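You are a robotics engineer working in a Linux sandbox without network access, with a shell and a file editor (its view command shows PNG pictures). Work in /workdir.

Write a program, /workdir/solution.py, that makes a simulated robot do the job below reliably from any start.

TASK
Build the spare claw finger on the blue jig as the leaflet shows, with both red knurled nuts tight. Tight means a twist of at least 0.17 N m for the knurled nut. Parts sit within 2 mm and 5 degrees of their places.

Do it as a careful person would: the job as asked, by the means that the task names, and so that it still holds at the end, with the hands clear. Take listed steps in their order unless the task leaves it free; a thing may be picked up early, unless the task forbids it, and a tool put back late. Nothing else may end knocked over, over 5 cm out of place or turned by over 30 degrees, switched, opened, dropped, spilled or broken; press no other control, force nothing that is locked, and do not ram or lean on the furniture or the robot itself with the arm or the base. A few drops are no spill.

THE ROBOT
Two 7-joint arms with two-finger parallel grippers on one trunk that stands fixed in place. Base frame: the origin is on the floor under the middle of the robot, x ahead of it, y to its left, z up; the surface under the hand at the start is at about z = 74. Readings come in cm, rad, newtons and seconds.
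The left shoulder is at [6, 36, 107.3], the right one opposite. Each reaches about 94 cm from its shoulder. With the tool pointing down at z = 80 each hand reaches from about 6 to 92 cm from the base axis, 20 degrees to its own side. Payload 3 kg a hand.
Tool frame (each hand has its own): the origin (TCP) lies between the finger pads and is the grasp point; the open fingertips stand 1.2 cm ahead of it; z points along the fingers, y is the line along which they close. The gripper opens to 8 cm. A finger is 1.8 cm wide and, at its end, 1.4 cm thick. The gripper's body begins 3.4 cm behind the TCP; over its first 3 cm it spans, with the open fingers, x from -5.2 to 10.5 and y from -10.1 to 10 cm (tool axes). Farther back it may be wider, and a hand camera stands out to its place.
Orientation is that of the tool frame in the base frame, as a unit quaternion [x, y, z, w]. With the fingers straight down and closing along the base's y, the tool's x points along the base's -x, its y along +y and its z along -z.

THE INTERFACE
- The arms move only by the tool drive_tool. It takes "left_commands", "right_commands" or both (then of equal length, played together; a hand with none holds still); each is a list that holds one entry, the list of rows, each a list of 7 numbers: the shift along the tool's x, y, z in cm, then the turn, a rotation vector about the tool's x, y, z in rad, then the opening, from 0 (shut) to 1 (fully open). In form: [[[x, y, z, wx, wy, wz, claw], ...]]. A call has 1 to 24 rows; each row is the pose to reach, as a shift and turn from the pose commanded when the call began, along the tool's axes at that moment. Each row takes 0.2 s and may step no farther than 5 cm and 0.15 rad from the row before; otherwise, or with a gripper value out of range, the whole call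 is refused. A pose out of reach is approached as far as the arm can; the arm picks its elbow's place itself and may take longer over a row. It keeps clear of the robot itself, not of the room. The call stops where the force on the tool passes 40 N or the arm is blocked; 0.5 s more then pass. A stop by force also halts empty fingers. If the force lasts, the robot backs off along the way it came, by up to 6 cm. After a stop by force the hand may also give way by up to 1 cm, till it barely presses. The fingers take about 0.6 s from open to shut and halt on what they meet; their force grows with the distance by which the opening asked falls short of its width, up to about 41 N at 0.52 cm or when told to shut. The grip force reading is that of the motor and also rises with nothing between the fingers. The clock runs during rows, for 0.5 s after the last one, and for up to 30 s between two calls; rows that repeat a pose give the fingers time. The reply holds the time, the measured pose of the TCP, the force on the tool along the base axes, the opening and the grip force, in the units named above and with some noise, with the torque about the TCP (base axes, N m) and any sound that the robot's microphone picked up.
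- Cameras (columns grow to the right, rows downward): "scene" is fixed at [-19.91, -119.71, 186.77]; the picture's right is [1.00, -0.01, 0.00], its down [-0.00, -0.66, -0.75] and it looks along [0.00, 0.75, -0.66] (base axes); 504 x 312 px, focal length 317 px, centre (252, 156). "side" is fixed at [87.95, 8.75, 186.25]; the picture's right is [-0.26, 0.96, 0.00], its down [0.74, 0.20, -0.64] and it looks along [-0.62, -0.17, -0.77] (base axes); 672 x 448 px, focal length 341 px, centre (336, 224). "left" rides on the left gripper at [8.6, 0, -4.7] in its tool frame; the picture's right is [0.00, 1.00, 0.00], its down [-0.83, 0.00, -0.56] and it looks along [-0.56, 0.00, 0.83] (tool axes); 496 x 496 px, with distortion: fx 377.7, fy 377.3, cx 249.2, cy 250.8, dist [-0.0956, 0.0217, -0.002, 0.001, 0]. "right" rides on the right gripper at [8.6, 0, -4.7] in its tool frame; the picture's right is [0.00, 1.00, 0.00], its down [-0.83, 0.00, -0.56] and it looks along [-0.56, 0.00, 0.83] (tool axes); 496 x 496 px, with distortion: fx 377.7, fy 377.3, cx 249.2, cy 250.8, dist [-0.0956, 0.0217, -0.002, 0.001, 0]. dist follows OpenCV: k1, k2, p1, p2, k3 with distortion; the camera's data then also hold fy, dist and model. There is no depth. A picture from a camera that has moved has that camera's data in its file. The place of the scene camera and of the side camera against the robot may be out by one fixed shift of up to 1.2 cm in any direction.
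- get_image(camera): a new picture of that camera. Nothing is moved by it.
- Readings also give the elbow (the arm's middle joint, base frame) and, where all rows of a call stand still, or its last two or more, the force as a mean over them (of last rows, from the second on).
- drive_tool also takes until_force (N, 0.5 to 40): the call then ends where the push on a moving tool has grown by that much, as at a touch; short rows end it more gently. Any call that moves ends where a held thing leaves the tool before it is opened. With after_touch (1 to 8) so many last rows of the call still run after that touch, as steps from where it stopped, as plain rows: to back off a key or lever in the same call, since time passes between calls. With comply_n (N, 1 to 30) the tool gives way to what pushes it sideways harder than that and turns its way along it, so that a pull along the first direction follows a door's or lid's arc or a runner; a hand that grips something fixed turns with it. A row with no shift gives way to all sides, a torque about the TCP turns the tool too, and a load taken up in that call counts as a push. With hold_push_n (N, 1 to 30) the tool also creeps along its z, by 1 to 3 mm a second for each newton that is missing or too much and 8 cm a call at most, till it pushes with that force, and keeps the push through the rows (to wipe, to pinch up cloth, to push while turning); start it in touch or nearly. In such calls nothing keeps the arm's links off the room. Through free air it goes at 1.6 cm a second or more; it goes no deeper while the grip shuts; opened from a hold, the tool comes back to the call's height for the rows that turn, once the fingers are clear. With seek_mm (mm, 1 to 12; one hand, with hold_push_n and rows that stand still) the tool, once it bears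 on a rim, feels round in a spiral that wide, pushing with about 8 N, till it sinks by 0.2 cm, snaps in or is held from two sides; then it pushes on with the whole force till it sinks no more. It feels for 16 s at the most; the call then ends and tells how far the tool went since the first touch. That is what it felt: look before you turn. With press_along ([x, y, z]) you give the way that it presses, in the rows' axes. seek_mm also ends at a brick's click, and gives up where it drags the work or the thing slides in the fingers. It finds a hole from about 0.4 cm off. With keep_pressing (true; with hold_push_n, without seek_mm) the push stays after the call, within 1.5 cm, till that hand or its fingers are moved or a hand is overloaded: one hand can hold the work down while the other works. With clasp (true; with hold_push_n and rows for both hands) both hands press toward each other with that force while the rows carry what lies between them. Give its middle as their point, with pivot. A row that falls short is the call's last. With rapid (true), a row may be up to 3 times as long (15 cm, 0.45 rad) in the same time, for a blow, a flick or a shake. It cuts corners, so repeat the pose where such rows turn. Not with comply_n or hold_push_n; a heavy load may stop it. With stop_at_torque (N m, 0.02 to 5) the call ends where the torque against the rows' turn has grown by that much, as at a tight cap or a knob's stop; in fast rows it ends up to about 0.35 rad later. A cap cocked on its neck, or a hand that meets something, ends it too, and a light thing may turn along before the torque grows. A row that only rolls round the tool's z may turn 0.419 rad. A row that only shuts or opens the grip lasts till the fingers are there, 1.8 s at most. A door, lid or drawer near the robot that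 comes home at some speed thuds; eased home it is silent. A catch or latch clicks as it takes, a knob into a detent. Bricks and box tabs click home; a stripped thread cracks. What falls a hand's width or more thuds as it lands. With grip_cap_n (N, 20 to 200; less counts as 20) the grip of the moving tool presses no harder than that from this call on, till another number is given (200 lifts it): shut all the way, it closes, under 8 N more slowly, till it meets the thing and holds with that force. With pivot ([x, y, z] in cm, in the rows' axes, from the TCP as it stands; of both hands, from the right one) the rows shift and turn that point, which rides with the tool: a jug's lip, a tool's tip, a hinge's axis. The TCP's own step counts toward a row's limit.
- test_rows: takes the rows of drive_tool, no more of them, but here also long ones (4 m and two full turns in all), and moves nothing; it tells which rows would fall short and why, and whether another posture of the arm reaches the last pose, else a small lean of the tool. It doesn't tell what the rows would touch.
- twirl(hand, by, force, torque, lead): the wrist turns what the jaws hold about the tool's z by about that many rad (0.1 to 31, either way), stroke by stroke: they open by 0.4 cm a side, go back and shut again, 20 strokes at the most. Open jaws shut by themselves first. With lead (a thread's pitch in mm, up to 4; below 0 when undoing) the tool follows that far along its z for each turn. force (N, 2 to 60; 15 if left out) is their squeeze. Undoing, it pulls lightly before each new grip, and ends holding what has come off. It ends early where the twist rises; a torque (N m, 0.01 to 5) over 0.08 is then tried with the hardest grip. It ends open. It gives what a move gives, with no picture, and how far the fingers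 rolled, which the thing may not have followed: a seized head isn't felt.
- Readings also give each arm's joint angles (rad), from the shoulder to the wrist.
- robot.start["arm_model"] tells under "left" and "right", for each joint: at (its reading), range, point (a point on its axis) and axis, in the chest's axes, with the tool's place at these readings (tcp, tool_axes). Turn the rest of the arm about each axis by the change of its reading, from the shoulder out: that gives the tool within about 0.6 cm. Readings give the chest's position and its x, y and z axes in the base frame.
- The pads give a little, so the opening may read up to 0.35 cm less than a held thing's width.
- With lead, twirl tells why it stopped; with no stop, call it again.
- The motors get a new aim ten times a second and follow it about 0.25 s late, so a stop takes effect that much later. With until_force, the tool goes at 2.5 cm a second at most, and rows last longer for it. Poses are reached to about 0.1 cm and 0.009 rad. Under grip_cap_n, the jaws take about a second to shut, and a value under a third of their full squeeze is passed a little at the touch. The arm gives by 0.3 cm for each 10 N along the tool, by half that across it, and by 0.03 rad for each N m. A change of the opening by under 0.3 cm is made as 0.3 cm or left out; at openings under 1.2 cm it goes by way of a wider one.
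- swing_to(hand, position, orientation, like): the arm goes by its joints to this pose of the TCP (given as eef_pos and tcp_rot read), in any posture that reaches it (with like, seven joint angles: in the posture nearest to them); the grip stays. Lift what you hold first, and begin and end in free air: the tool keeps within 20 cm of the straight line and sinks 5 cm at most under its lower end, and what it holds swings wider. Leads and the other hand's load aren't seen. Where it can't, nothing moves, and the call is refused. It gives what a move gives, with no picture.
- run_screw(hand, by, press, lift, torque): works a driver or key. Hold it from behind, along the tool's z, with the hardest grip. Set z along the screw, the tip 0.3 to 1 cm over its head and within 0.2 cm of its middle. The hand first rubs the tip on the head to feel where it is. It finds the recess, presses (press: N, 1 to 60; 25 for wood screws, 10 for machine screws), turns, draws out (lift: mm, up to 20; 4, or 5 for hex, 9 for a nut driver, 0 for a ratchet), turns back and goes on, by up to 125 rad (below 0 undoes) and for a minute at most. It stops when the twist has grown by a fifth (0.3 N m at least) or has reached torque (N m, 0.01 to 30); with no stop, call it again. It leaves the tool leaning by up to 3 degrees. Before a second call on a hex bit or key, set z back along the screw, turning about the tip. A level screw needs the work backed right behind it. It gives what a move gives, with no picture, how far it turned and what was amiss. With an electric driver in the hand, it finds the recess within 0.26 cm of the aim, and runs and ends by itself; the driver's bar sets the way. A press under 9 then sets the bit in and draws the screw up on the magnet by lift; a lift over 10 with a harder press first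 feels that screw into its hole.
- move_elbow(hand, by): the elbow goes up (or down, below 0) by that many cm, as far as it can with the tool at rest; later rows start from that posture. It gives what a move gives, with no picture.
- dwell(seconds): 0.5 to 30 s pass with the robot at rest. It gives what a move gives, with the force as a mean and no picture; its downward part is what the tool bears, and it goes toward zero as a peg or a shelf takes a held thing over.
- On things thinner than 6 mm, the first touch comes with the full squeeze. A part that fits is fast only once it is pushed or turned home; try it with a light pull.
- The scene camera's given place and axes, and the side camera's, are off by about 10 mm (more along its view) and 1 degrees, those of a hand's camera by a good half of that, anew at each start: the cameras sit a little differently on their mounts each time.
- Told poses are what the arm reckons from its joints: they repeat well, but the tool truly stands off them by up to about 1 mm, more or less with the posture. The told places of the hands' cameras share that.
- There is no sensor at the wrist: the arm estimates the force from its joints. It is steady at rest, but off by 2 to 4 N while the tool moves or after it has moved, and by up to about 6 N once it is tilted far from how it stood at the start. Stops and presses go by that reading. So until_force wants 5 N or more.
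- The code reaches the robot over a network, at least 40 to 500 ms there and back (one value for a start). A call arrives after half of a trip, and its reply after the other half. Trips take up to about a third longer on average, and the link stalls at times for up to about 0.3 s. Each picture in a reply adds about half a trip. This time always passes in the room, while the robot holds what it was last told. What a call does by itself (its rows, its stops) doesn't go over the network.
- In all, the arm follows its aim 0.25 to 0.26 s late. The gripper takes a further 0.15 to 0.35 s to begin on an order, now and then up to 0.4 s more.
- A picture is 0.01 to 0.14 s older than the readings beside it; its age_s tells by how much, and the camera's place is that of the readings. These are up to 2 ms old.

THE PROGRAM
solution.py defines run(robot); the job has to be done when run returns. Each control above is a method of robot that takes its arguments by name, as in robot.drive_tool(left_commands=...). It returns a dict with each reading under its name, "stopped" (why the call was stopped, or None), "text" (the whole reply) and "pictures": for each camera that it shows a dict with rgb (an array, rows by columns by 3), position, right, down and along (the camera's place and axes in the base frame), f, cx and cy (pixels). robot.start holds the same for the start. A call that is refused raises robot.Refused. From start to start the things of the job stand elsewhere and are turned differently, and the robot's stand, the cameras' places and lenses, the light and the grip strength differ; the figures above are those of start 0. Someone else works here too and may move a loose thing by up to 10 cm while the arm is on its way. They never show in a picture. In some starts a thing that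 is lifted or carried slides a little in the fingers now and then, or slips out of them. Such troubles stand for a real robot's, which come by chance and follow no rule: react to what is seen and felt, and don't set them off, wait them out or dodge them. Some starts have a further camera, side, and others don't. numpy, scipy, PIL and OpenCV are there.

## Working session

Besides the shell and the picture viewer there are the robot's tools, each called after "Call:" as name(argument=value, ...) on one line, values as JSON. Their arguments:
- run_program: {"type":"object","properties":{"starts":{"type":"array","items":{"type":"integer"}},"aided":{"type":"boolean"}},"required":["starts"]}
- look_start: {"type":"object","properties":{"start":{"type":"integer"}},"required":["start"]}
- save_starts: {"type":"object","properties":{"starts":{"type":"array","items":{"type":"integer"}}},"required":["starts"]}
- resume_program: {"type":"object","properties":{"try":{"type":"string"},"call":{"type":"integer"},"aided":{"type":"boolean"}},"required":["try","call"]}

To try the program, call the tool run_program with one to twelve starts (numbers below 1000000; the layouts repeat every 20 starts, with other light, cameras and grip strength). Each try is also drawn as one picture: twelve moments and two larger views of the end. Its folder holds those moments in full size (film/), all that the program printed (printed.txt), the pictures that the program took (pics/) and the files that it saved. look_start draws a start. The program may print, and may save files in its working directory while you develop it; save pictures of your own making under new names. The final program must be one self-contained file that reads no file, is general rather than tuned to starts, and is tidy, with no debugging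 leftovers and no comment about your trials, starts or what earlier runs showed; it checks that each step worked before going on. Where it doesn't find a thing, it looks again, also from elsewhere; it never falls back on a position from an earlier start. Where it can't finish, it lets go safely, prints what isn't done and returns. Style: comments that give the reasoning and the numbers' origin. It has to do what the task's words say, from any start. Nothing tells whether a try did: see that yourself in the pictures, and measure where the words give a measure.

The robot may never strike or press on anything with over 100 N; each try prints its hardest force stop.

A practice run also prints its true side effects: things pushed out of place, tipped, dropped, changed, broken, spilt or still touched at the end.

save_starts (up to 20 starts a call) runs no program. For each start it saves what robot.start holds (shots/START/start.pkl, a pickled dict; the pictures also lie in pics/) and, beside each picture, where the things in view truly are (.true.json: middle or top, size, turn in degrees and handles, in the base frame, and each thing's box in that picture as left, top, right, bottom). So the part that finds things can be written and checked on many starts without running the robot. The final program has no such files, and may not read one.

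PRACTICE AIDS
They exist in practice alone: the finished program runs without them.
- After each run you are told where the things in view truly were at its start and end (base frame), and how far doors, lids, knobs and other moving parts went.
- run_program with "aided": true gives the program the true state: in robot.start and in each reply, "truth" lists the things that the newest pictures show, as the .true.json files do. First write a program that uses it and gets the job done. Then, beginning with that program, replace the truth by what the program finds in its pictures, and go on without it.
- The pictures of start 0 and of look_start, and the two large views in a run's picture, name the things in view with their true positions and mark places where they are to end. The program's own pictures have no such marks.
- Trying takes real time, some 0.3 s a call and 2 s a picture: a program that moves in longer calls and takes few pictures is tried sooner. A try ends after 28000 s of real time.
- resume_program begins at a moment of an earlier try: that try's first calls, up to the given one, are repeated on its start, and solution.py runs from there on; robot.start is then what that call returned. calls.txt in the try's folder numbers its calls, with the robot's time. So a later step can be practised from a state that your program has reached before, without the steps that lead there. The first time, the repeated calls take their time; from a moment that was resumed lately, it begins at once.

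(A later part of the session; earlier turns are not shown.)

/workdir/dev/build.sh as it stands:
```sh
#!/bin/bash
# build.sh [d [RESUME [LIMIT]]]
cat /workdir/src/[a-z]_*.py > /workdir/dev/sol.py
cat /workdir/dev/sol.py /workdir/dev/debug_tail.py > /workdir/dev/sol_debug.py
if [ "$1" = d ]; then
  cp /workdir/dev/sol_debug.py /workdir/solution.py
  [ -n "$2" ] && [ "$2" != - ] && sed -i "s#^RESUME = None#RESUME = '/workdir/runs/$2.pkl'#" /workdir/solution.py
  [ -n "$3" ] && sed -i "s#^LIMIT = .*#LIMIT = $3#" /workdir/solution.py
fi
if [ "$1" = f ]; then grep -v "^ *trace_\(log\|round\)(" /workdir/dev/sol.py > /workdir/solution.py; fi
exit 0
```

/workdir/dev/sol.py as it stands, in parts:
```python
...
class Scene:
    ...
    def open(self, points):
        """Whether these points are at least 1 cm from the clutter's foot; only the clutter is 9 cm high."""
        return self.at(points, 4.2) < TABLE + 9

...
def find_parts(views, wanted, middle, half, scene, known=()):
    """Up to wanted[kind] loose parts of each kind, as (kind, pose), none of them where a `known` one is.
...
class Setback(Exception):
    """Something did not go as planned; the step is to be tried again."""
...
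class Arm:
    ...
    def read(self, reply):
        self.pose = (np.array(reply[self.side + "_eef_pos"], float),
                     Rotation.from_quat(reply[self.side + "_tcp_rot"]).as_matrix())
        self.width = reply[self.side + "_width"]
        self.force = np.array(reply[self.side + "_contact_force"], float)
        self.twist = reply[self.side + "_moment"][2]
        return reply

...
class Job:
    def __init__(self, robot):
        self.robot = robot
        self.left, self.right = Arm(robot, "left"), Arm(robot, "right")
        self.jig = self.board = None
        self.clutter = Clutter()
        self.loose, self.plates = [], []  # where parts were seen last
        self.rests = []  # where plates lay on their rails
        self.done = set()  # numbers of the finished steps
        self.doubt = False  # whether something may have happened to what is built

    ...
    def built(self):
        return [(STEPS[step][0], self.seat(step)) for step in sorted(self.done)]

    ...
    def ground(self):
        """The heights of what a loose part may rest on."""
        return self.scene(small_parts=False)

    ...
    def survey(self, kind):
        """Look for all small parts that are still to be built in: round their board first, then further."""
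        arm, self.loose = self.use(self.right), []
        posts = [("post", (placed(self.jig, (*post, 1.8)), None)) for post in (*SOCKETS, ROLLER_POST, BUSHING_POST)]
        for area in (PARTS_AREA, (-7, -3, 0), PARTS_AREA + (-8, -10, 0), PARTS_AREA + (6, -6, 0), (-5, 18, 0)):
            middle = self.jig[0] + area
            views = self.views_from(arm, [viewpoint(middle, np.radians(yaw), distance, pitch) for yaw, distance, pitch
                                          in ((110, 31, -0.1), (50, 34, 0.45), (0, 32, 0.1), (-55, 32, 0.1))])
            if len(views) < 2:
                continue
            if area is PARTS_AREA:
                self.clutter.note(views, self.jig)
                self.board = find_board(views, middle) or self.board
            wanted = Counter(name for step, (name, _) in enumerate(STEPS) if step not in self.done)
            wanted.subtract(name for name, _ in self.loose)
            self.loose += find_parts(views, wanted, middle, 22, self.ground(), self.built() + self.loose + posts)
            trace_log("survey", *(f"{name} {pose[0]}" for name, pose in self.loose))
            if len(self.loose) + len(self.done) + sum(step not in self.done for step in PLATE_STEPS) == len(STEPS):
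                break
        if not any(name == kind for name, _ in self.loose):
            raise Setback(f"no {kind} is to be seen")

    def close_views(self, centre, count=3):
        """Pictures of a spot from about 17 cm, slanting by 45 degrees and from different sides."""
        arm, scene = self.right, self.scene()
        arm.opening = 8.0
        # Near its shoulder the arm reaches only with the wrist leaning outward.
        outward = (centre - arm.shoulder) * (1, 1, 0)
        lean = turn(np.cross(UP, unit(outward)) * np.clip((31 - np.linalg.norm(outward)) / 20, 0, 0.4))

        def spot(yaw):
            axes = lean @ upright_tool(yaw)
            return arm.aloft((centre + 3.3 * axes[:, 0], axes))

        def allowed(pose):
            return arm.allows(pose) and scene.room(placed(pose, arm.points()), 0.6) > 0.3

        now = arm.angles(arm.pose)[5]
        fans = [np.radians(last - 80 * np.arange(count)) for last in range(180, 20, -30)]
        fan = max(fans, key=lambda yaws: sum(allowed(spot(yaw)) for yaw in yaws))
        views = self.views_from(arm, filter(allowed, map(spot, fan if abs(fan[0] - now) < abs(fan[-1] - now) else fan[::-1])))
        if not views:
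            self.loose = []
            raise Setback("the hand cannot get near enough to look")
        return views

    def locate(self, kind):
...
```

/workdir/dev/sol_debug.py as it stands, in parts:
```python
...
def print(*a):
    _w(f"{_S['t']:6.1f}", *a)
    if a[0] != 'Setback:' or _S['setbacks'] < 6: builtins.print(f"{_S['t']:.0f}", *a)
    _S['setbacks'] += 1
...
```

```bash
cd /workdir/src; python3 - <<'EOF'
def sub(f, a, b, n=1):
    s = open(f).read(); assert s.count(a) >= 1, (f, a); open(f, 'w').write(s.replace(a, b) if n == 0 else s.replace(a, b, n))
sub('i_job.py', "        self.rests = []", "        self.decoys = []  # finds that a close look did not bear out\n        self.rests = []")
sub('i_job.py', "self.loose += find_parts(views, wanted, middle, 22, self.ground(), self.built() + self.loose + posts)",
 "known = self.built() + self.loose + self.decoys + posts\n            self.loose += find_parts(views, wanted, middle, 22, self.ground(), known)")
sub('i_job.py', """            raise Setback(f"no {kind} is to be seen")""", """            self.decoys = []
            raise Setback(f"no {kind} is to be seen")""")
sub('i_job.py', """            self.loose = []
            raise Setback(f"the {kind} is no longer where it was")""", """            self.loose, self.decoys = [], self.decoys + [part]
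            raise Setback(f"the {kind} is not where it was seen")""")
sub('i_job.py', """            self.loose = []
            raise Setback("the hand cannot get near enough to look")
        return views
""", """            self.loose = []
            raise Setback("the hand cannot get near enough to look")
        return views
""")
EOF
cd ../dev; ./build.sh d - 1500; python3 -m pyflakes sol.py 2>/dev/null
```

```text
(no output)
```

Call:
run_program(starts=[43,44,45,51,55,52,41,42,50,59,40,47], aided=true)

```text
start 43: the program ran to its end; ended at 1523 s after 1084 calls; force stops 0; side effects: cf nut0 is still touched; picture: runs/023_start43/film.png
truly, at the start (base frame, cm): hex bolt middle [67.0, -16.9, 74.4], turned -91.0 degrees; finger plate middle [54.8, 29.8, 76.3], turned -98.0 degrees; black spacer middle [44.4, -31.3, 75.0], turned -66.0 degrees; hex bolt middle [67.1, -25.8, 74.4], turned 165.0 degrees; finger plate middle [63.2, 28.7, 76.3], turned -98.0 degrees; black spacer middle [47.8, -33.0, 75.0], turned -77.0 degrees; pivot bushing middle [46.7, -14.4, 76.5], turned 7.0 degrees; grip roller middle [58.6, -23.7, 76.4], turned -13.0 degrees; knurled nut middle [47.0, -26.7, 75.8], turned 142.0 degrees; knurled nut middle [50.8, -18.6, 75.8], turned -143.0 degrees; bolt board middle [55.5, -22.5, 75.1], turned -90.0 degrees; finger jig middle [58.5, 2.0, 75.2], turned -90.0 degrees; plate board middle [59.1, 28.8, 75.0], turned -98.0 degrees; claw finger leaflet middle [91.1, 1.2, 87.3], turned -80.0 degrees; team t-shirt middle [83.5, 40.8, 76.6], its own corners (two of the hem, then the upper outer ends) [[89.0, 43.1, 74.6], [86.4, 38.5, 74.2], [82.6, 44.2, 74.1], [83.6, 26.2, 74.7]], the middle of its top edge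 [79.5, 37.0, 74.2], 20% lying open
truly, at the end (base frame, cm): hex bolt middle [59.5, 7.7, 78.0], turned -30.0 degrees; finger plate middle [58.0, 2.4, 79.0], turned -90.0 degrees; black spacer middle [59.5, 7.7, 77.8], turned -64.0 degrees; hex bolt middle [59.3, -5.6, 78.0], turned -36.0 degrees; finger plate middle [58.0, 2.4, 76.6], turned -90.0 degrees; black spacer middle [59.2, -5.6, 77.8], turned -158.0 degrees; pivot bushing middle [56.7, 10.5, 77.8], turned -3.0 degrees; grip roller middle [56.8, -4.9, 77.8], turned -9.0 degrees; knurled nut middle [59.1, -5.6, 81.4], turned 134.0 degrees; knurled nut middle [59.3, -5.6, 79.9], turned 173.0 degrees; finger jig middle [58.5, 2.0, 75.2], turned -90.0 degrees; bolt board middle [55.5, -22.5, 75.1], turned -90.0 degrees; folded team t-shirt middle [53.9, 57.7, 77.1], turned -89.0 degrees; folded team t-shirt middle [54.8, 58.2, 75.0], turned -91.0 degrees; plate board middle [59.1, 28.8, 75.0], turned -98.0 degrees; claw finger leaflet middle [91.1, 1.2, 87.3], turned -80.0 degrees
278 Setback: row 18 steps farther than a row can; nothing moved
481 Setback: the spacer has been moved
950 Setback: the nut does not get tight
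1009 Setback: the nut does not go in
1082 Setback: the nut does not go in
1155 Setback: the nut does not go in
cut at [0, 1, 2, 3, 4, 5, 6, 7]

start 44: the program ran to its end; ended at 1516 s after 1060 calls; force stops 0; side effects: cf nut1 is still touched; picture: runs/023_start44/film.png
truly, at the start (base frame, cm): finger plate middle [50.4, 30.9, 76.3], turned -107.0 degrees; black spacer middle [65.8, -30.8, 75.0], turned 21.0 degrees; finger plate middle [58.4, 28.4, 76.3], turned -107.0 degrees; black spacer middle [55.7, -34.2, 75.0], turned -118.0 degrees; pivot bushing middle [65.7, -15.5, 75.2], turned -101.0 degrees; grip roller middle [47.8, -26.6, 76.4], turned -180.0 degrees; knurled nut middle [58.0, -24.2, 75.9], turned 82.0 degrees; knurled nut middle [52.1, -24.7, 75.8], turned 103.0 degrees; bolt board middle [55.5, -22.5, 75.1], turned -90.0 degrees; finger jig middle [58.5, 2.0, 75.2], turned -90.0 degrees; plate board middle [54.4, 29.3, 75.0], turned -107.0 degrees; claw finger leaflet middle [85.3, 1.2, 87.3], turned -83.0 degrees; towel middle [86.2, -31.3, 76.4], its own corners [[91.3, -32.2, 74.1], [94.1, -24.0, 76.4], [90.7, -24.7, 76.6], [75.8, -37.6, 74.1]], 22% lying open; team t-shirt middle [83.5, 40.8, 76.6], its own corners (two of the hem, then the upper outer ends) [[89.0, 43.1, 74.6], [86.4, 38.4, 74.2], [82.6, 44.2, 74.1], [83.7, 26.2, 74.7]], the middle of its top edge [79.5, 37.0, 74.2], 20% lying open
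truly, at the end (base frame, cm): hex bolt middle [59.5, 7.7, 78.0], turned 30.0 degrees; finger plate middle [58.0, 2.4, 79.0], turned -90.0 degrees; black spacer middle [59.3, -5.6, 77.8], turned 32.0 degrees; hex bolt middle [59.3, -5.6, 78.0], turned -159.0 degrees; finger plate middle [58.0, 2.4, 76.6], turned -90.0 degrees; pivot bushing middle [56.6, 10.5, 77.8], turned -88.0 degrees; grip roller middle [56.9, -4.9, 77.8], turned 85.0 degrees; knurled nut middle [59.3, -5.6, 79.9], turned 53.0 degrees; knurled nut middle [59.2, -5.6, 81.4], turned 117.0 degrees; finger jig middle [58.5, 2.0, 75.2], turned -90.0 degrees; bolt board middle [55.5, -22.5, 75.1], turned -90.0 degrees; claw finger leaflet middle [85.3, 1.2, 87.3], turned -83.0 degrees; folded team t-shirt middle [54.0, 57.7, 77.1], turned -89.0 degrees; plate board middle [54.4, 29.3, 75.0], turned -107.0 degrees; folded team t-shirt middle [54.8, 58.2, 75.0], turned -91.0 degrees; towel middle [86.2, -31.3, 76.4], its own corners [[91.3, -32.2, 74.1], [94.1, -24.0, 76.4], [90.7, -24.7, 76.6], [75.8, -37.6, 74.1]], 22% lying open
79 Setback: the right hand did not get where it was sent
248 Setback: row 18 steps farther than a row can; nothing moved
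581 Setback: the roller has been moved
819 Setback: the left hand did not get where it was sent
1220 Setback: the nut does not get tight
1290 Setback: the nut does not go in
cut at [0, 1, 2, 3, 4, 5, 6, 7]

start 45: the program ran to its end; ended at 1683 s after 944 calls; force stops 0; side effects: cf nut0 is still touched; picture: runs/023_start45/film.png
truly, at the start (base frame, cm): hex bolt middle [60.2, -6.1, 76.0], turned -50.0 degrees; finger plate middle [48.4, 46.9, 76.3], turned -113.0 degrees; black spacer middle [57.3, -16.1, 76.1], turned 78.0 degrees; hex bolt middle [61.2, 3.6, 74.4], turned -23.0 degrees; finger plate middle [56.1, 43.7, 76.3], turned -113.0 degrees; pivot bushing middle [45.8, -11.1, 76.5], turned 98.0 degrees; grip roller middle [54.0, -9.3, 76.5], turned -158.0 degrees; knurled nut middle [40.1, 0.2, 75.0], turned 153.0 degrees; knurled nut middle [47.1, 2.4, 75.0], turned 62.0 degrees; plate board middle [52.2, 44.9, 75.0], turned -113.0 degrees; finger jig middle [53.5, 17.0, 75.2], turned -90.0 degrees; bolt board middle [50.5, -7.5, 75.1], turned -90.0 degrees; towel middle [81.2, -16.3, 76.4], its own corners [[86.3, -17.2, 74.1], [89.1, -9.0, 76.4], [85.7, -9.7, 76.6], [70.8, -22.6, 74.1]], 22% lying open; claw finger leaflet middle [80.0, 18.1, 87.3], turned -80.0 degrees; team t-shirt middle [78.5, 55.8, 76.6], its own corners (two of the hem, then the upper outer ends) [[84.0, 58.1, 74.6], [81.4, 53.4, 74.2], [77.6, 59.2, 74.1], [78.7, 41.2, 74.7]], the middle of its top edge [74.5, 52.0, 74.2], 20% lying open; folded team t-shirt middle [49.0, 72.7, 77.1], turned -89.0 degrees
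truly, at the end (base frame, cm): hex bolt middle [54.2, 9.4, 78.0], turned -99.0 degrees; finger plate middle [53.1, 17.5, 79.0], turned -91.0 degrees; hex bolt middle [54.6, 22.7, 78.0], turned -90.0 degrees; finger plate middle [53.0, 17.5, 76.6], turned -91.0 degrees; pivot bushing middle [51.9, 25.6, 77.8], turned 93.0 degrees; grip roller middle [51.8, 10.2, 77.8], turned 10.0 degrees; knurled nut middle [54.2, 9.4, 79.9], turned 14.0 degrees; knurled nut middle [47.1, 2.4, 75.0], turned 62.0 degrees; finger jig middle [53.5, 17.0, 75.2], turned -90.0 degrees; bolt board middle [50.5, -7.5, 75.1], turned -90.0 degrees; claw finger leaflet middle [80.0, 18.1, 87.3], turned -80.0 degrees; folded team t-shirt middle [49.0, 72.7, 77.1], turned -89.0 degrees; plate board middle [52.2, 44.9, 75.0], turned -113.0 degrees; folded team t-shirt middle [49.8, 73.2, 75.0], turned -91.0 degrees; towel middle [81.2, -16.3, 76.4], its own corners [[86.3, -17.2, 74.1], [89.1, -9.0, 76.4], [85.7, -9.7, 76.6], [70.8, -22.6, 74.1]], 22% lying open
131 Setback: row 18 steps farther than a row can; nothing moved
237 Setback: the right hand does not hold the bolt (opening 0.99 cm)
248 Setback: the right hand does not hold the bolt (opening 0.99 cm)
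252 Setback: the right hand does not hold the bolt (opening 0.99 cm)
357 Setback: the right hand does not hold the bolt (opening 0.99 cm)
365 Setback: the right hand does not hold the bolt (opening 0.99 cm)
cut at [0, 1, 2, 3, 4, 5, 6, 7]

start 51: the program ran to its end; ended at 525 s after 336 calls; force stops 0; side effects: none; picture: runs/023_start51/film.png
truly, at the start (base frame, cm): finger plate middle [51.4, 33.6, 76.3], turned -88.0 degrees; black spacer middle [55.9, -25.4, 76.1], turned 154.0 degrees; hex bolt middle [67.8, -5.6, 74.9], turned -82.0 degrees; finger plate middle [59.8, 33.8, 76.3], turned -88.0 degrees; black spacer middle [61.2, -32.5, 75.0], turned -61.0 degrees; pivot bushing middle [63.8, -21.1, 76.5], turned -88.0 degrees; grip roller middle [49.3, -16.9, 75.3], turned -98.0 degrees; knurled nut middle [53.7, -12.8, 75.8], turned -85.0 degrees; knurled nut middle [54.6, -17.1, 75.8], turned 10.0 degrees; plate board middle [55.7, 33.3, 75.0], turned -88.0 degrees; finger jig middle [63.5, 7.0, 75.2], turned -90.0 degrees; bolt board middle [59.9, -17.9, 75.1], turned -85.0 degrees; towel middle [91.2, -26.3, 76.4], its own corners [[96.3, -27.1, 74.1], [99.2, -19.0, 76.4], [95.7, -19.7, 76.6], [80.8, -32.6, 74.1]], 22% lying open
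truly, at the end (base frame, cm): hex bolt middle [51.9, 6.6, 74.4], turned -167.0 degrees; finger plate middle [51.4, 33.6, 76.3], turned -88.0 degrees; black spacer middle [55.9, -25.4, 76.1], turned 154.0 degrees; hex bolt middle [51.4, 5.0, 74.4], turned -179.0 degrees; finger plate middle [59.8, 33.8, 76.3], turned -88.0 degrees; black spacer middle [61.2, -32.5, 75.0], turned -61.0 degrees; pivot bushing middle [63.8, -21.1, 76.5], turned -88.0 degrees; grip roller middle [49.3, -16.9, 75.3], turned -98.0 degrees; knurled nut middle [53.7, -12.8, 75.8], turned -85.0 degrees; knurled nut middle [54.6, -17.1, 75.8], turned 10.0 degrees; plate board middle [55.7, 33.3, 75.0], turned -88.0 degrees; folded team t-shirt middle [58.9, 62.7, 77.1], turned -89.0 degrees; bolt board middle [59.9, -17.9, 75.1], turned -85.0 degrees; folded team t-shirt middle [59.8, 63.2, 75.0], turned -91.0 degrees
87 Setback: no bolt is to be seen
146 Setback: the right hand does not hold the bolt (opening 1.05 cm)
155 Setback: the right hand does not hold the bolt (opening 1.02 cm)
159 Setback: the right hand does not hold the bolt (opening 1.02 cm)
241 Setback: the right hand does not hold the bolt (opening 0.99 cm)
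248 Setback: the right hand does not hold the bolt (opening 0.99 cm)
524 Not done: bolt, bolt, plate, spacer, spacer, roller, bushing, plate, nut, nut

start 55: the program ran to its end; ended at 1454 s after 1651 calls; force stops 0; side effects: none; picture: runs/023_start55/film.png
truly, at the start (base frame, cm): finger plate middle [55.2, 33.3, 76.3], turned -94.0 degrees; black spacer middle [48.5, -29.1, 75.0], turned -106.0 degrees; finger plate middle [63.6, 32.7, 76.3], turned -94.0 degrees; black spacer middle [48.6, -23.5, 76.1], turned 145.0 degrees; knurled nut middle [47.9, -19.5, 75.8], turned -72.0 degrees; knurled nut middle [58.4, -21.9, 75.8], turned -111.0 degrees; plate board middle [59.5, 32.6, 75.0], turned -94.0 degrees; finger jig middle [58.5, 7.0, 75.2], turned -90.0 degrees; bolt board middle [55.5, -17.5, 75.1], turned -90.0 degrees; claw finger leaflet middle [90.2, 6.8, 87.3], turned -79.0 degrees; towel middle [86.2, -26.3, 76.4], its own corners [[91.3, -27.2, 74.1], [94.1, -19.0, 76.4], [90.7, -19.7, 76.6], [75.8, -32.6, 74.1]], 22% lying open; team t-shirt middle [83.5, 45.8, 76.6], its own corners (two of the hem, then the upper outer ends) [[89.0, 48.1, 74.6], [86.4, 43.4, 74.2], [82.6, 49.2, 74.1], [83.7, 31.2, 74.7]], the middle of its top edge [79.5, 42.0, 74.2], 20% lying open
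truly, at the end (base frame, cm): hex bolt middle [59.3, -0.6, 78.0], turned 30.0 degrees; finger plate middle [55.2, 33.3, 76.3], turned -94.0 degrees; black spacer middle [59.5, 12.7, 77.8], turned -32.0 degrees; hex bolt middle [59.5, 12.7, 78.0], turned 30.0 degrees; finger plate middle [58.0, 7.4, 76.6], turned -90.0 degrees; grip roller middle [46.5, 5.1, 75.3], turned 32.0 degrees; finger jig middle [58.5, 7.0, 75.2], turned -90.0 degrees; bolt board middle [55.5, -17.5, 75.1], turned -90.0 degrees; folded team t-shirt middle [54.0, 62.7, 77.1], turned -89.0 degrees; folded team t-shirt middle [54.8, 63.2, 75.0], turned -91.0 degrees; plate board middle [59.5, 32.6, 75.0], turned -94.0 degrees; claw finger leaflet middle [90.2, 6.8, 87.3], turned -79.0 degrees
204 Setback: the right hand does not hold the bolt (opening 1.00 cm)
213 Setback: the right hand did not get where it was sent
356 Setback: no bolt is to be seen
471 Setback: no bolt is to be seen
587 Setback: no bolt is to be seen
986 Setback: the hand cannot get near enough to look
986 Not done: roller, bushing, plate, nut, nut

start 52: the program ran to its end; ended at 1522 s after 1018 calls; force stops 0; side effects: cf nut1 is still touched; picture: runs/023_start52/film.png
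truly, at the start (base frame, cm): hex bolt middle [47.1, -13.4, 77.1], turned 174.0 degrees; finger plate middle [45.7, 32.4, 76.3], turned -86.0 degrees; black spacer middle [64.2, -23.5, 75.0], turned 127.0 degrees; hex bolt middle [48.2, -18.3, 77.1], turned -59.0 degrees; finger plate middle [54.1, 33.0, 76.3], turned -86.0 degrees; black spacer middle [48.1, -30.6, 75.0], turned -139.0 degrees; pivot bushing middle [53.8, -7.4, 74.8], turned 103.0 degrees; grip roller middle [56.8, -21.5, 76.4], turned -174.0 degrees; knurled nut middle [42.2, -15.5, 75.8], turned 41.0 degrees; knurled nut middle [52.7, -21.4, 75.8], turned 33.0 degrees; bolt board middle [50.5, -17.5, 75.1], turned -90.0 degrees; finger jig middle [53.5, 7.0, 75.2], turned -90.0 degrees; plate board middle [50.1, 32.3, 75.0], turned -86.0 degrees; claw finger leaflet middle [84.4, 7.7, 87.3], turned -99.0 degrees; towel middle [81.2, -26.3, 76.4], its own corners [[86.3, -27.1, 74.1], [89.2, -19.0, 76.4], [85.7, -19.7, 76.6], [70.8, -32.6, 74.1]], 22% lying open
truly, at the end (base frame, cm): hex bolt middle [54.3, -0.6, 78.0], turned 142.0 degrees; finger plate middle [53.0, 7.4, 76.6], turned -90.0 degrees; black spacer middle [54.4, 12.7, 77.8], turned 107.0 degrees; hex bolt middle [54.5, 12.7, 78.0], turned -90.0 degrees; finger plate middle [53.0, 7.4, 79.0], turned -90.0 degrees; black spacer middle [54.3, -0.6, 77.8], turned -134.0 degrees; pivot bushing middle [51.7, 15.5, 77.8], turned -32.0 degrees; grip roller middle [51.9, 0.1, 77.8], turned -31.0 degrees; knurled nut middle [54.3, -0.6, 79.9], turned 19.0 degrees; knurled nut middle [54.3, -0.6, 81.4], turned 19.0 degrees; finger jig middle [53.5, 7.0, 75.2], turned -90.0 degrees; bolt board middle [50.5, -17.5, 75.1], turned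 -90.0 degrees; folded team t-shirt middle [48.9, 62.7, 77.1], turned -89.0 degrees; plate board middle [50.1, 32.3, 75.0], turned -86.0 degrees; folded team t-shirt middle [49.8, 63.2, 75.0], turned -91.0 degrees; claw finger leaflet middle [84.4, 7.7, 87.3], turned -99.0 degrees
815 Setback: the nut does not get tight
879 Setback: the nut does not go in
958 Setback: the nut does not go in
1038 Setback: the nut does not go in
1118 Setback: the nut does not go in
1202 Setback: the nut does not go in
cut at [0, 1, 2, 3, 4, 5, 6, 7]

start 41: the program ran to its end; ended at 1556 s after 882 calls; force stops 0; side effects: none; picture: runs/023_start41/film.png
truly, at the start (base frame, cm): hex bolt middle [49.6, -8.5, 77.1], turned 0.0 degrees; finger plate middle [49.8, 33.1, 76.3], turned -72.0 degrees; black spacer middle [63.4, -28.5, 74.7], turned -164.0 degrees; hex bolt middle [55.3, -11.6, 77.1], turned 156.0 degrees; finger plate middle [57.8, 35.7, 76.3], turned -72.0 degrees; black spacer middle [48.6, -22.8, 76.1], turned 112.0 degrees; pivot bushing middle [56.8, -21.2, 76.5], turned 176.0 degrees; grip roller middle [65.9, -7.9, 75.3], turned -114.0 degrees; knurled nut middle [65.3, -16.8, 75.9], turned -84.0 degrees; knurled nut middle [46.2, -17.1, 75.0], turned 87.0 degrees; bolt board middle [56.9, -16.4, 75.1], turned -103.0 degrees; finger jig middle [58.5, 7.0, 75.2], turned -90.0 degrees; plate board middle [54.0, 34.1, 75.0], turned -72.0 degrees; towel middle [86.2, -26.3, 76.4], its own corners [[91.3, -27.1, 74.1], [94.2, -19.0, 76.4], [90.7, -19.7, 76.6], [75.8, -32.6, 74.1]], 22% lying open
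truly, at the end (base frame, cm): hex bolt middle [59.3, -0.6, 78.0], turned 30.0 degrees; finger plate middle [58.0, 7.3, 79.0], turned -90.0 degrees; hex bolt middle [59.5, 12.7, 78.0], turned 150.0 degrees; finger plate middle [58.0, 7.4, 76.6], turned -90.0 degrees; pivot bushing middle [56.8, 15.5, 77.8], turned 158.0 degrees; grip roller middle [56.9, 0.1, 77.8], turned 35.0 degrees; plate board middle [54.0, 34.1, 75.0], turned -72.0 degrees; folded team t-shirt middle [53.9, 62.7, 77.1], turned -89.0 degrees; folded team t-shirt middle [54.8, 63.2, 75.0], turned -91.0 degrees; finger jig middle [58.5, 7.0, 75.2], turned -90.0 degrees
569 Setback: the plate does not sit in its place
736 Setback: no spacer is to be seen
846 Setback: no spacer is to be seen
958 Setback: no spacer is to be seen
1071 Setback: no spacer is to be seen
1198 Setback: no spacer is to be seen
cut at [0, 1, 2]

start 42: the program ran to its end; ended at 1578 s after 1048 calls; force stops 0; side effects: cf nut1 is still touched; picture: runs/023_start42/film.png
truly, at the start (base frame, cm): hex bolt middle [48.2, -15.8, 77.1], turned -9.0 degrees; finger plate middle [46.4, 38.4, 76.3], turned -82.0 degrees; black spacer middle [45.3, -21.6, 75.0], turned 156.0 degrees; hex bolt middle [58.2, -8.2, 77.1], turned -118.0 degrees; finger plate middle [54.7, 39.6, 76.3], turned -82.0 degrees; black spacer middle [60.8, -24.8, 75.0], turned -168.0 degrees; pivot bushing middle [59.4, -16.2, 76.5], turned -76.0 degrees; grip roller middle [50.2, -0.9, 75.1], turned -177.0 degrees; knurled nut middle [45.5, -5.3, 75.0], turned 171.0 degrees; knurled nut middle [61.9, -2.6, 75.0], turned 83.0 degrees; bolt board middle [55.5, -12.5, 75.1], turned -90.0 degrees; finger jig middle [58.5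, 12.0, 75.2], turned -90.0 degrees; plate board middle [50.7, 38.6, 75.0], turned -82.0 degrees; towel middle [86.2, -21.3, 76.4], its own corners [[91.3, -22.2, 74.1], [94.1, -14.0, 76.4], [90.7, -14.7, 76.6], [75.8, -27.6, 74.1]], 22% lying open; claw finger leaflet middle [88.2, 12.5, 87.3], turned -96.0 degrees
truly, at the end (base frame, cm): hex bolt middle [59.5, 17.7, 78.0], turned -30.0 degrees; finger plate middle [58.0, 12.4, 79.0], turned -90.0 degrees; black spacer middle [59.3, 4.4, 77.8], turned 140.0 degrees; hex bolt middle [59.3, 4.4, 78.0], turned -98.0 degrees; finger plate middle [58.0, 12.4, 76.6], turned -90.0 degrees; pivot bushing middle [56.7, 20.5, 77.8], turned -88.0 degrees; grip roller middle [56.9, 5.1, 77.8], turned 128.0 degrees; knurled nut middle [59.3, 4.4, 79.9], turned 155.0 degrees; knurled nut middle [59.3, 4.5, 81.4], turned 97.0 degrees; finger jig middle [58.5, 12.0, 75.2], turned -90.0 degrees; bolt board middle [55.5, -12.5, 75.1], turned -90.0 degrees; plate board middle [50.7, 38.6, 75.0], turned -82.0 degrees; folded team t-shirt middle [54.0, 67.7, 77.1], turned -89.0 degrees; claw finger leaflet middle [88.2, 12.5, 87.3], turned -96.0 degrees; folded team t-shirt middle [54.8, 68.2, 75.0], turned -91.0 degrees; towel middle [86.2, -21.3, 76.4], its own corners [[91.3, -22.2, 74.1], [94.1, -14.0, 76.4], [90.7, -14.7, 76.6], [75.8, -27.6, 74.1]], 22% lying open
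119 Setback: row 18 steps farther than a row can; nothing moved
913 Setback: the nut does not get tight
1018 Setback: the nut does not go in
1095 Setback: the nut does not go in
1177 Setback: the nut does not go in
1258 Setback: the nut does not go in
cut at [0, 1, 2, 3, 4, 5, 6, 7]

start 50: the program ran to its end; ended at 1569 s after 1042 calls; force stops 0; side effects: cf nut0 is still touched; picture: runs/023_start50/film.png
truly, at the start (base frame, cm): hex bolt middle [58.5, -17.4, 77.1], turned -166.0 degrees; finger plate middle [54.4, 33.6, 76.3], turned -68.0 degrees; black spacer middle [53.0, -27.3, 75.0], turned -107.0 degrees; hex bolt middle [64.7, -19.0, 77.1], turned -56.0 degrees; finger plate middle [62.2, 36.8, 76.3], turned -68.0 degrees; black spacer middle [52.8, -31.9, 75.0], turned -152.0 degrees; grip roller middle [44.6, -18.5, 75.1], turned 91.0 degrees; knurled nut middle [50.2, -17.3, 75.8], turned -92.0 degrees; bolt board middle [56.0, -17.6, 75.1], turned -92.0 degrees; finger jig middle [58.5, 7.0, 75.2], turned -90.0 degrees; plate board middle [58.5, 34.8, 75.0], turned -68.0 degrees; claw finger leaflet middle [89.6, 6.2, 87.3], turned -92.0 degrees; towel middle [86.2, -26.3, 76.4], its own corners [[91.3, -27.1, 74.1], [94.2, -19.0, 76.4], [90.7, -19.7, 76.6], [75.8, -32.6, 74.1]], 22% lying open; team t-shirt middle [83.5, 45.8, 76.6], its own corners (two of the hem, then the upper outer ends) [[89.0, 48.1, 74.6], [86.4, 43.5, 74.2], [82.6, 49.2, 74.1], [83.6, 31.2, 74.7]], the middle of its top edge [79.5, 42.0, 74.2], 20% lying open
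truly, at the end (base frame, cm): finger plate middle [58.0, 7.4, 79.0], turned -90.0 degrees; finger plate middle [58.0, 7.4, 76.6], turned -90.0 degrees; black spacer middle [59.3, -0.6, 77.8], turned -157.0 degrees; grip roller middle [56.9, 0.1, 77.8], turned 15.0 degrees; knurled nut middle [59.4, -0.7, 81.5], turned -60.0 degrees; knurled nut middle [59.3, -0.6, 79.9], turned -127.0 degrees; finger jig middle [58.5, 7.0, 75.2], turned -90.0 degrees; bolt board middle [56.0, -17.6, 75.1], turned -92.0 degrees; folded team t-shirt middle [53.9, 62.7, 77.1], turned -89.0 degrees; claw finger leaflet middle [89.6, 6.2, 87.3], turned -92.0 degrees; folded team t-shirt middle [54.8, 63.2, 75.0], turned -91.0 degrees; plate board middle [58.5, 34.8, 75.0], turned -68.0 degrees; towel middle [86.2, -26.3, 76.4], its own corners [[91.3, -27.1, 74.1], [94.2, -19.0, 76.4], [90.7, -19.7, 76.6], [75.8, -32.6, 74.1]], 22% lying open
117 Setback: row 18 steps farther than a row can; nothing moved
954 Setback: the nut does not get tight
1085 Setback: the nut does not go in
1162 Setback: the nut does not go in
1241 Setback: the nut does not go in
1320 Setback: the nut does not go in
cut at [0, 1, 2, 3, 4, 5, 6, 7]

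start 59: the program ran to its end; ended at 1505 s after 1028 calls; force stops 0; side effects: cf nut1 is still touched; picture: runs/023_start59/film.png
truly, at the start (base frame, cm): hex bolt middle [52.7, -7.5, 77.1], turned -34.0 degrees; finger plate middle [53.3, 39.2, 76.3], turned -69.0 degrees; black spacer middle [53.5, -23.7, 75.0], turned -112.0 degrees; hex bolt middle [63.9, -8.5, 77.1], turned -77.0 degrees; finger plate middle [61.1, 42.3, 76.3], turned -69.0 degrees; black spacer middle [57.3, -25.2, 75.0], turned -23.0 degrees; pivot bushing middle [49.7, -10.1, 76.5], turned 6.0 degrees; grip roller middle [44.3, -12.2, 75.1], turned -90.0 degrees; knurled nut middle [58.6, -13.7, 75.8], turned -113.0 degrees; knurled nut middle [65.5, -16.4, 74.9], turned 86.0 degrees; bolt board middle [55.5, -12.5, 75.1], turned -90.0 degrees; plate board middle [57.5, 40.4, 75.0], turned -69.0 degrees; finger jig middle [58.5, 12.0, 75.2], turned -90.0 degrees; claw finger leaflet middle [93.1, 13.2, 87.3], turned -98.0 degrees; team t-shirt middle [83.5, 50.8, 76.6], its own corners (two of the hem, then the upper outer ends) [[89.0, 53.1, 74.6], [86.4, 48.4, 74.2], [82.6, 54.2, 74.1], [83.7, 36.2, 74.7]], the middle of its top edge [79.5, 47.0, 74.2], 20% lying open; towel middle [86.2, -21.3, 76.4], its own corners [[91.3, -22.2, 74.1], [94.1, -14.0, 76.4], [90.7, -14.7, 76.6], [75.8, -27.6, 74.1]], 22% lying open
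truly, at the end (base frame, cm): hex bolt middle [59.3, 4.4, 78.0], turned -39.0 degrees; finger plate middle [58.0, 12.4, 79.0], turned -90.0 degrees; hex bolt middle [59.5, 17.7, 78.0], turned -90.0 degrees; finger plate middle [58.0, 12.4, 76.6], turned -90.0 degrees; black spacer middle [59.3, 4.4, 77.8], turned -14.0 degrees; pivot bushing middle [56.7, 20.5, 77.8], turned 5.0 degrees; grip roller middle [56.9, 5.1, 77.8], turned -170.0 degrees; knurled nut middle [59.3, 4.4, 79.9], turned -141.0 degrees; knurled nut middle [59.4, 4.4, 81.4], turned 66.0 degrees; finger jig middle [58.5, 12.0, 75.2], turned -90.0 degrees; bolt board middle [55.5, -12.5, 75.1], turned -90.0 degrees; folded team t-shirt middle [54.0, 67.7, 77.1], turned -89.0 degrees; plate board middle [57.5, 40.4, 75.0], turned -69.0 degrees; folded team t-shirt middle [54.8, 68.2, 75.0], turned -91.0 degrees; claw finger leaflet middle [93.1, 13.2, 87.3], turned -98.0 degrees; towel middle [86.2, -21.3, 76.4], its own corners [[91.3, -22.2, 74.1], [94.1, -14.0, 76.4], [90.7, -14.8, 76.6], [75.8, -27.6, 74.1]], 22% lying open
458 Setback: the left hand did not get where it was sent
844 Setback: the nut does not get tight
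956 Setback: the nut does not go in
1033 Setback: the nut does not go in
1111 Setback: the nut does not go in
1190 Setback: the nut does not go in
cut at [0, 1, 2, 3, 4, 5, 6, 7]

start 40: the program ran to its end; ended at 1512 s after 954 calls; force stops 0; side effects: cf nut1 is still touched; picture: runs/023_start40/film.png
truly, at the start (base frame, cm): hex bolt middle [47.9, -23.3, 77.1], turned 118.0 degrees; finger plate middle [45.5, 21.9, 76.3], turned -77.0 degrees; black spacer middle [58.8, -39.5, 75.0], turned -78.0 degrees; hex bolt middle [59.1, -22.3, 77.1], turned -26.0 degrees; finger plate middle [53.7, 23.8, 76.3], turned -77.0 degrees; black spacer middle [45.4, -36.3, 76.1], turned 80.0 degrees; pivot bushing middle [61.9, -28.1, 74.8], turned 90.0 degrees; grip roller middle [48.2, -31.7, 76.4], turned -8.0 degrees; knurled nut middle [41.8, -23.3, 75.8], turned -43.0 degrees; knurled nut middle [49.7, -17.5, 75.1], turned -14.0 degrees; finger jig middle [53.5, -3.0, 75.2], turned -90.0 degrees; plate board middle [49.8, 22.5, 75.0], turned -77.0 degrees; bolt board middle [50.5, -27.5, 75.1], turned -90.0 degrees; claw finger leaflet middle [78.2, -2.5, 87.3], turned -78.0 degrees
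truly, at the end (base frame, cm): hex bolt middle [54.3, -10.6, 78.0], turned 81.0 degrees; finger plate middle [53.0, -2.6, 79.0], turned -90.0 degrees; hex bolt middle [54.5, 2.7, 78.0], turned -30.0 degrees; finger plate middle [53.0, -2.6, 76.6], turned -90.0 degrees; black spacer middle [54.3, -10.6, 77.8], turned 74.0 degrees; pivot bushing middle [51.7, 5.5, 77.8], turned -105.0 degrees; grip roller middle [51.9, -9.9, 77.8], turned 1.0 degrees; knurled nut middle [54.3, -10.6, 79.9], turned -82.0 degrees; knurled nut middle [54.3, -10.6, 81.4], turned -83.0 degrees; finger jig middle [53.5, -3.0, 75.2], turned -90.0 degrees; bolt board middle [50.5, -27.5, 75.1], turned -90.0 degrees; claw finger leaflet middle [78.2, -2.5, 87.3], turned -78.0 degrees; folded team t-shirt middle [48.9, 52.7, 77.1], turned -89.0 degrees; plate board middle [49.8, 22.5, 75.0], turned -77.0 degrees; folded team t-shirt middle [49.8, 53.2, 75.0], turned -91.0 degrees; towel middle [81.2, -36.3, 76.4], its own corners [[86.4, -37.1, 74.1], [89.2, -29.0, 76.4], [85.7, -29.7, 76.6], [70.8, -42.6, 74.1]], 22% lying open
439 Setback: the bushing is not where it was seen
931 Setback: the nut does not get tight
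1093 Setback: the nut does not go in
1179 Setback: the nut does not go in
1261 Setback: the nut does not go in
1347 Setback: the nut does not go in
cut at [0, 1, 2, 3, 4, 5, 6, 7]

start 47: the program ran to its end; ended at 1502 s after 1042 calls; force stops 0; side effects: none; picture: runs/023_start47/film.png
truly, at the start (base frame, cm): hex bolt middle [48.5, -2.8, 76.0], turned 17.0 degrees; finger plate middle [41.9, 36.9, 76.3], turned -67.0 degrees; black spacer middle [61.2, -26.3, 75.0], turned -146.0 degrees; finger plate middle [49.6, 40.3, 76.3], turned -67.0 degrees; pivot bushing middle [61.9, -12.5, 74.8], turned 84.0 degrees; bolt board middle [50.2, -12.6, 75.1], turned -95.0 degrees; finger jig middle [53.5, 12.0, 75.2], turned -90.0 degrees; towel middle [81.2, -21.3, 76.4], its own corners [[86.3, -22.1, 74.1], [89.2, -14.0, 76.4], [85.7, -14.7, 76.6], [70.8, -27.6, 74.1]], 22% lying open; plate board middle [46.0, 38.3, 75.0], turned -67.0 degrees; claw finger leaflet middle [86.6, 11.2, 87.3], turned -84.0 degrees
truly, at the end (base frame, cm): hex bolt middle [54.5, 17.7, 78.0], turned 30.0 degrees; finger plate middle [53.0, 12.4, 76.6], turned -90.0 degrees; black spacer middle [54.5, 17.7, 77.8], turned -145.0 degrees; hex bolt middle [54.3, 4.4, 78.0], turned -90.0 degrees; finger plate middle [49.6, 40.3, 76.3], turned -67.0 degrees; black spacer middle [54.3, 4.4, 77.8], turned -49.0 degrees; pivot bushing middle [61.9, -12.5, 74.8], turned 84.0 degrees; grip roller middle [41.6, -10.8, 76.4], turned -162.0 degrees; knurled nut middle [43.0, -15.5, 75.8], turned -59.0 degrees; knurled nut middle [41.1, -3.5, 75.1], turned 85.0 degrees; folded team t-shirt middle [48.9, 67.7, 77.1], turned -89.0 degrees; plate board middle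 [46.0, 38.3, 75.0], turned -67.0 degrees; folded team t-shirt middle [49.8, 68.2, 75.0], turned -91.0 degrees; bolt board middle [50.2, -12.6, 75.1], turned -95.0 degrees; team t-shirt middle [78.5, 50.8, 76.6], its own corners (two of the hem, then the upper outer ends) [[84.0, 53.1, 74.6], [81.4, 48.5, 74.2], [77.6, 54.2, 74.1], [78.6, 36.2, 74.7]], the middle of its top edge [74.5, 47.0, 74.2], 20% lying open
314 Setback: the spacer does not sit in its place
421 Setback: no spacer is to be seen
508 Setback: no spacer is to be seen
594 Setback: no spacer is to be seen
680 Setback: no spacer is to be seen
758 Setback: no spacer is to be seen
1502 Not done: spacer, roller, bushing, plate, nut, nut
```

```bash
cd /workdir/runs; for s in 52 42; do echo "== $s"; grep "release" 023_start$s/log.txt | head -18 | cut -c1-100; done; python3 - <<'EOF'
import glob,re,numpy as np
for f in sorted(glob.glob('/workdir/runs/023_*/log.txt')):
    R=[l for l in open(f) if 'release:' in l][:18]
    if R: print(f[-13:-8], ' '.join(l.split()[-1] for l in R))
EOF
```

```text
== 52
 564.0 release: 0.53 4.50 [ 0.    0.01  0.   -0.01] 0.02 
 579.1 release: 0.46 4.50 [0.08 0.09 0.05 0.06] 0.03 
 593.6 release: 0.39 4.50 [-0.09 -0.09 -0.11 -0.11] 0.02 
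 608.6 release: 0.31 4.50 [0.04 0.03 0.04 0.04] -0.01 
 622.7 release: 0.24 4.50 [ 0.02  0.03 -0.04 -0.04] 0.07 
 638.6 release: 0.17 4.50 [0.05 0.03 0.04 0.03] 0.00 
 653.7 release: 0.10 4.50 [ 0.02  0.03 -0.02 -0.02] 0.05 
 667.9 release: 0.03 4.50 [0.1  0.1  0.08 0.08] 0.02 
 683.8 release: -0.02 2.66 [ 0.    0.   -0.01 -0.01] 0.01 
 695.1 release: -0.03 1.09 [ 0.04 -0.01 -0.07 -0.07] 0.06 
 709.2 release: -0.10 4.50 [0.19 0.17 0.1  0.11] 0.06 
 722.9 release: -0.13 1.33 [ 0.05  0.04 -0.05 -0.03] 0.07 
 735.3 release: -0.17 2.81 [0.18 0.13 0.04 0.05] 0.08 
 750.8 release: -0.22 2.82 [ 0.03  0.02 -0.04 -0.04] 0.06 
 764.9 release: -0.26 2.55 [ 0.03 -0.01 -0.08 -0.07] 0.06 
 779.4 release: -0.33 4.50 [ 0.02  0.02 -0.04 -0.04] 0.06 
 792.4 release: -0.36 2.36 [ 0.03  0.01 -0.07 -0.07] 0.08 
 805.7 release: -0.38 0.79 [ 0.08  0.04 -0.03 -0.02] 0.06 
== 42
 654.7 release: 0.53 4.50 [-0.01 -0.01 -0.03 -0.03] 0.02 
 670.5 release: 0.46 4.49 [-0.2  -0.2  -0.26 -0.26] 0.06 
 686.5 release: 0.39 4.50 [-0.11 -0.11 -0.1  -0.11] 0.00 
 702.9 release: 0.31 4.50 [-0.06 -0.06 -0.09 -0.1 ] 0.04 
 718.7 release: 0.24 4.50 [-0.24 -0.25 -0.26 -0.26] 0.01 
 734.9 release: 0.17 4.50 [-0.25 -0.26 -0.27 -0.27] 0.01 
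 751.1 release: 0.10 4.51 [-0.16 -0.16 -0.18 -0.19] 0.03 
 767.1 release: 0.03 4.50 [-0.1  -0.1  -0.12 -0.11] 0.01 
 784.0 release: -0.04 4.50 [-0.1  -0.12 -0.08 -0.08] -0.04 
 795.5 release: -0.06 0.74 [-0.19 -0.22 -0.31 -0.31] 0.09 
 807.1 release: -0.10 2.81 [ 0.05  0.   -0.08 -0.08] 0.08 
 820.8 release: -0.12 0.92 [-0.01 -0.04 -0.1  -0.1 ] 0.06 
 834.2 release: -0.15 2.31 [-0.09 -0.16 -0.24 -0.24] 0.08 
 845.4 release: -0.18 1.43 [-0.08 -0.09 -0.17 -0.17] 0.08 
 858.1 release: -0.22 2.68 [ 0.01 -0.02 -0.09 -0.08] 0.06 
 872.2 release: -0.29 4.50 [-0.1  -0.15 -0.2  -0.2 ] 0.05 
 886.6 release: -0.32 2.01 [ 0.02 -0.01 -0.09 -0.1 ] 0.09 
 901.5 release: -0.37 2.77 [-0.25 -0.29 -0.37 -0.37] 0.08 
art40 0.03 0.04 0.01 0.00 0.01 0.04 0.00 0.03 0.04 0.09 0.07 0.07 0.05 0.04 0.08 0.21 0.03 0.07
art42 0.02 0.06 0.00 0.04 0.01 0.01 0.03 0.01 -0.04 0.09 0.08 0.06 0.08 0.08 0.06 0.05 0.09 0.08
art43 0.02 -0.12 0.08 -0.05 0.06 0.00 0.15 -0.06 0.03 0.09 -0.02 0.05 0.10 0.07 0.10 0.12 0.11 0.06
art44 0.03 0.03 0.01 0.09 0.03 0.03 0.02 -0.03 0.06 0.05 0.12 0.06 0.08 0.09 0.12 0.04 0.10 0.09
art45 0.05 0.03 -0.03 0.02 -0.02 0.02 -0.02 0.00 0.05 0.08 0.09 0.18 0.09 0.07 0.10 0.11 0.10 0.10
art50 0.06 0.00 0.09 0.02 0.08 -0.03 -0.10 -0.07 0.08 0.18 0.08 0.08 0.05 0.09 0.09 0.00 0.12 0.09
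art52 0.02 0.03 0.02 -0.01 0.07 0.00 0.05 0.02 0.01 0.06 0.06 0.07 0.08 0.06 0.06 0.06 0.08 0.06
art59 0.05 -0.02 0.13 0.03 0.05 -0.02 0.02 -0.05 0.07 0.17 0.14 0.12 0.10 0.09 0.10 0.10 0.09 0.11
```

```bash
cd /workdir/runs; ls | tr '\n' ' '; echo; grep -l "twirl" */solution.py; grep -l "stop_at_torque" */solution.py | head; for d in $(grep -l "twirl" */solution.py | xargs -n1 dirname); do echo "== $d"; grep -n "twirl" $d/solution.py | cut -c1-200 | head -5; wc -l $d/printed.txt; done
```

```text
002_start0 003_start3 004_start3 005_start3 006_start16 007_start16 008_start16 009_start16 010_start16 011_start16 012_start16 013_start16 014_start20 014_start21 014_start22 014_start23 015_start24 015_start25 015_start26 015_start27 015_start28 015_start29 015_start30 015_start31 015_start32 015_start33 015_start34 015_start35 016_start36 016_start37 016_start38 016_start39 017_start36 018_start26 018_start33 018_start36 019_start36 020_start36 021_start36 022_start23 022_start26 022_start28 022_start29 022_start32 022_start33 022_start34 022_start36 023_start40 023_start41 023_start42 023_start43 023_start44 023_start45 023_start47 023_start50 023_start51 023_start52 023_start55 023_start59 
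009_start16/solution.py
010_start16/solution.py
013_start16/solution.py
010_start16/solution.py
013_start16/solution.py
018_start26/solution.py
018_start33/solution.py
018_start36/solution.py
019_start36/solution.py
020_start36/solution.py
021_start36/solution.py
022_start23/solution.py
022_start26/solution.py
== 009_start16
55:        r=robot.twirl(hand='right',**kw);R.read(r);R.show('twirl %s'%kw);print(r['text']);print([k for k in r]);R.look('nut','hex');print(R.last['right_joint angles'])
85 009_start16/printed.txt
== 010_start16
55:        r=robot.twirl(hand='right',**kw);R.read(r);R.show('twirl %s'%kw);print('STOP:',r['stopped']);R.look('nut','hex');print(R.last['right_joint angles']);return r
48 010_start16/printed.txt
== 013_start16
67:        r=robot.twirl(hand='right',by=3,force=60,torque=0.25,lead=1.0);R.read(r);R.show('twirl');R.look('nut')
18 013_start16/printed.txt
```

```bash
cd /workdir/runs; sed -n 52,80p 009_start16/solution.py | cut -c1-220; grep -v "^left_\|^chest\|^right_\(elbow\|joint\|tcp\)" 009_start16/printed.txt | cut -c1-260 | tail -42
```

```text
    R.g=0
    J=np.array([53.5,7,0])
    def tw(**kw):
        r=robot.twirl(hand='right',**kw);R.read(r);R.show('twirl %s'%kw);print(r['text']);print([k for k in r]);R.look('nut','hex');print(R.last['right_joint angles'])
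    tw(by=6.0,force=15,torque=0.25,lead=1.0)
    tw(by=31.0,force=15,torque=0.25,lead=1.0)
    tw(by=31.0,force=15,torque=0.25,lead=1.0)
    save()
t: 256.0
right_eef_pos: [54.43, 12.71, 81.33]
right_contact_force: [0.0, -0.5, -0.1]
right_mean force: [-0.08, -0.44, -0.12]
right_moment: [0.04, 0.06, 0.16]
right_width: 3.54
right_finger_force: 0.1
fingers rolled: 6.004
strokes: 3
['stopped', 'text', 't', 'left_eef_pos', 'left_tcp_rot', 'left_contact_force', 'left_mean force', 'left_moment', 'left_width', 'left_finger_force', 'left_joint angles', 'left_elbow', 'right_eef_pos', 'right_tcp_rot', 'right_contact_force', 'right_mean force', 
     TRUE hex bolt [54.5, 12.7, 78.0] 148.0 0
     TRUE knurled nut [54.5, 12.7, 80.4] -130.0 0
     TRUE knurled nut [43.5, -16.9, 75.8] -19.0 0
[-1.583, -1.124, 2.135, 1.571, 1.072, 1.068, -0.037]
 319.4 r twirl {'by': 31.0, 'force': 15, 'torque': 0.25, 'lead': 1.0} p=[54.52 12.71 81.14] rot=[ 0.007  0.007 -1.458] F=[ 0.2 -1.1  1.2] M=[0.1, 0.07, 0.07] w=3.54 gf=0.0  ['fingers rolled: 17.453', 'strokes: 7']
t: 319.4
right_eef_pos: [54.52, 12.71, 81.14]
right_contact_force: [0.2, -1.1, 1.2]
right_mean force: [0.41, -1.04, 1.17]
right_moment: [0.1, 0.07, 0.07]
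right_width: 3.54
right_finger_force: 0.0
fingers rolled: 17.453
strokes: 7
['stopped', 'text', 't', 'left_eef_pos', 'left_tcp_rot', 'left_contact_force', 'left_mean force', 'left_moment', 'left_width', 'left_finger_force', 'left_joint angles', 'left_elbow', 'right_eef_pos', 'right_tcp_rot', 'right_contact_force', 'right_mean force', 
     TRUE knurled nut [54.5, 12.7, 80.2] -11.0 0
     TRUE knurled nut [43.5, -16.9, 75.8] -19.0 0
[-1.503, -1.288, 1.958, 1.55, 1.267, 1.206, 1.658]
 379.5 r twirl {'by': 31.0, 'force': 15, 'torque': 0.25, 'lead': 1.0} p=[54.5  12.76 81.06] rot=[ 0.015  0.002 -1.455] F=[ 0.7 -0.9  0.8] M=[0.08, -0.1, 0.22] w=3.51 gf=0.1  ['fingers rolled: 15.708', 'strokes: 6']
t: 379.5
right_eef_pos: [54.5, 12.76, 81.06]
right_contact_force: [0.7, -0.9, 0.8]
right_mean force: [0.74, -0.92, 0.8]
right_moment: [0.08, -0.1, 0.22]
right_width: 3.51
right_finger_force: 0.1
fingers rolled: 15.708
strokes: 6
['stopped', 'text', 't', 'left_eef_pos', 'left_tcp_rot', 'left_contact_force', 'left_mean force', 'left_moment', 'left_width', 'left_finger_force', 'left_joint angles', 'left_elbow', 'right_eef_pos', 'right_tcp_rot', 'right_contact_force', 'right_mean force', 
     TRUE knurled nut [54.5, 12.7, 79.9] -155.0 0
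     TRUE knurled nut [43.5, -16.9, 75.8] -19.0 0
[-1.496, -1.292, 1.955, 1.555, 1.276, 1.197, 1.653]
```

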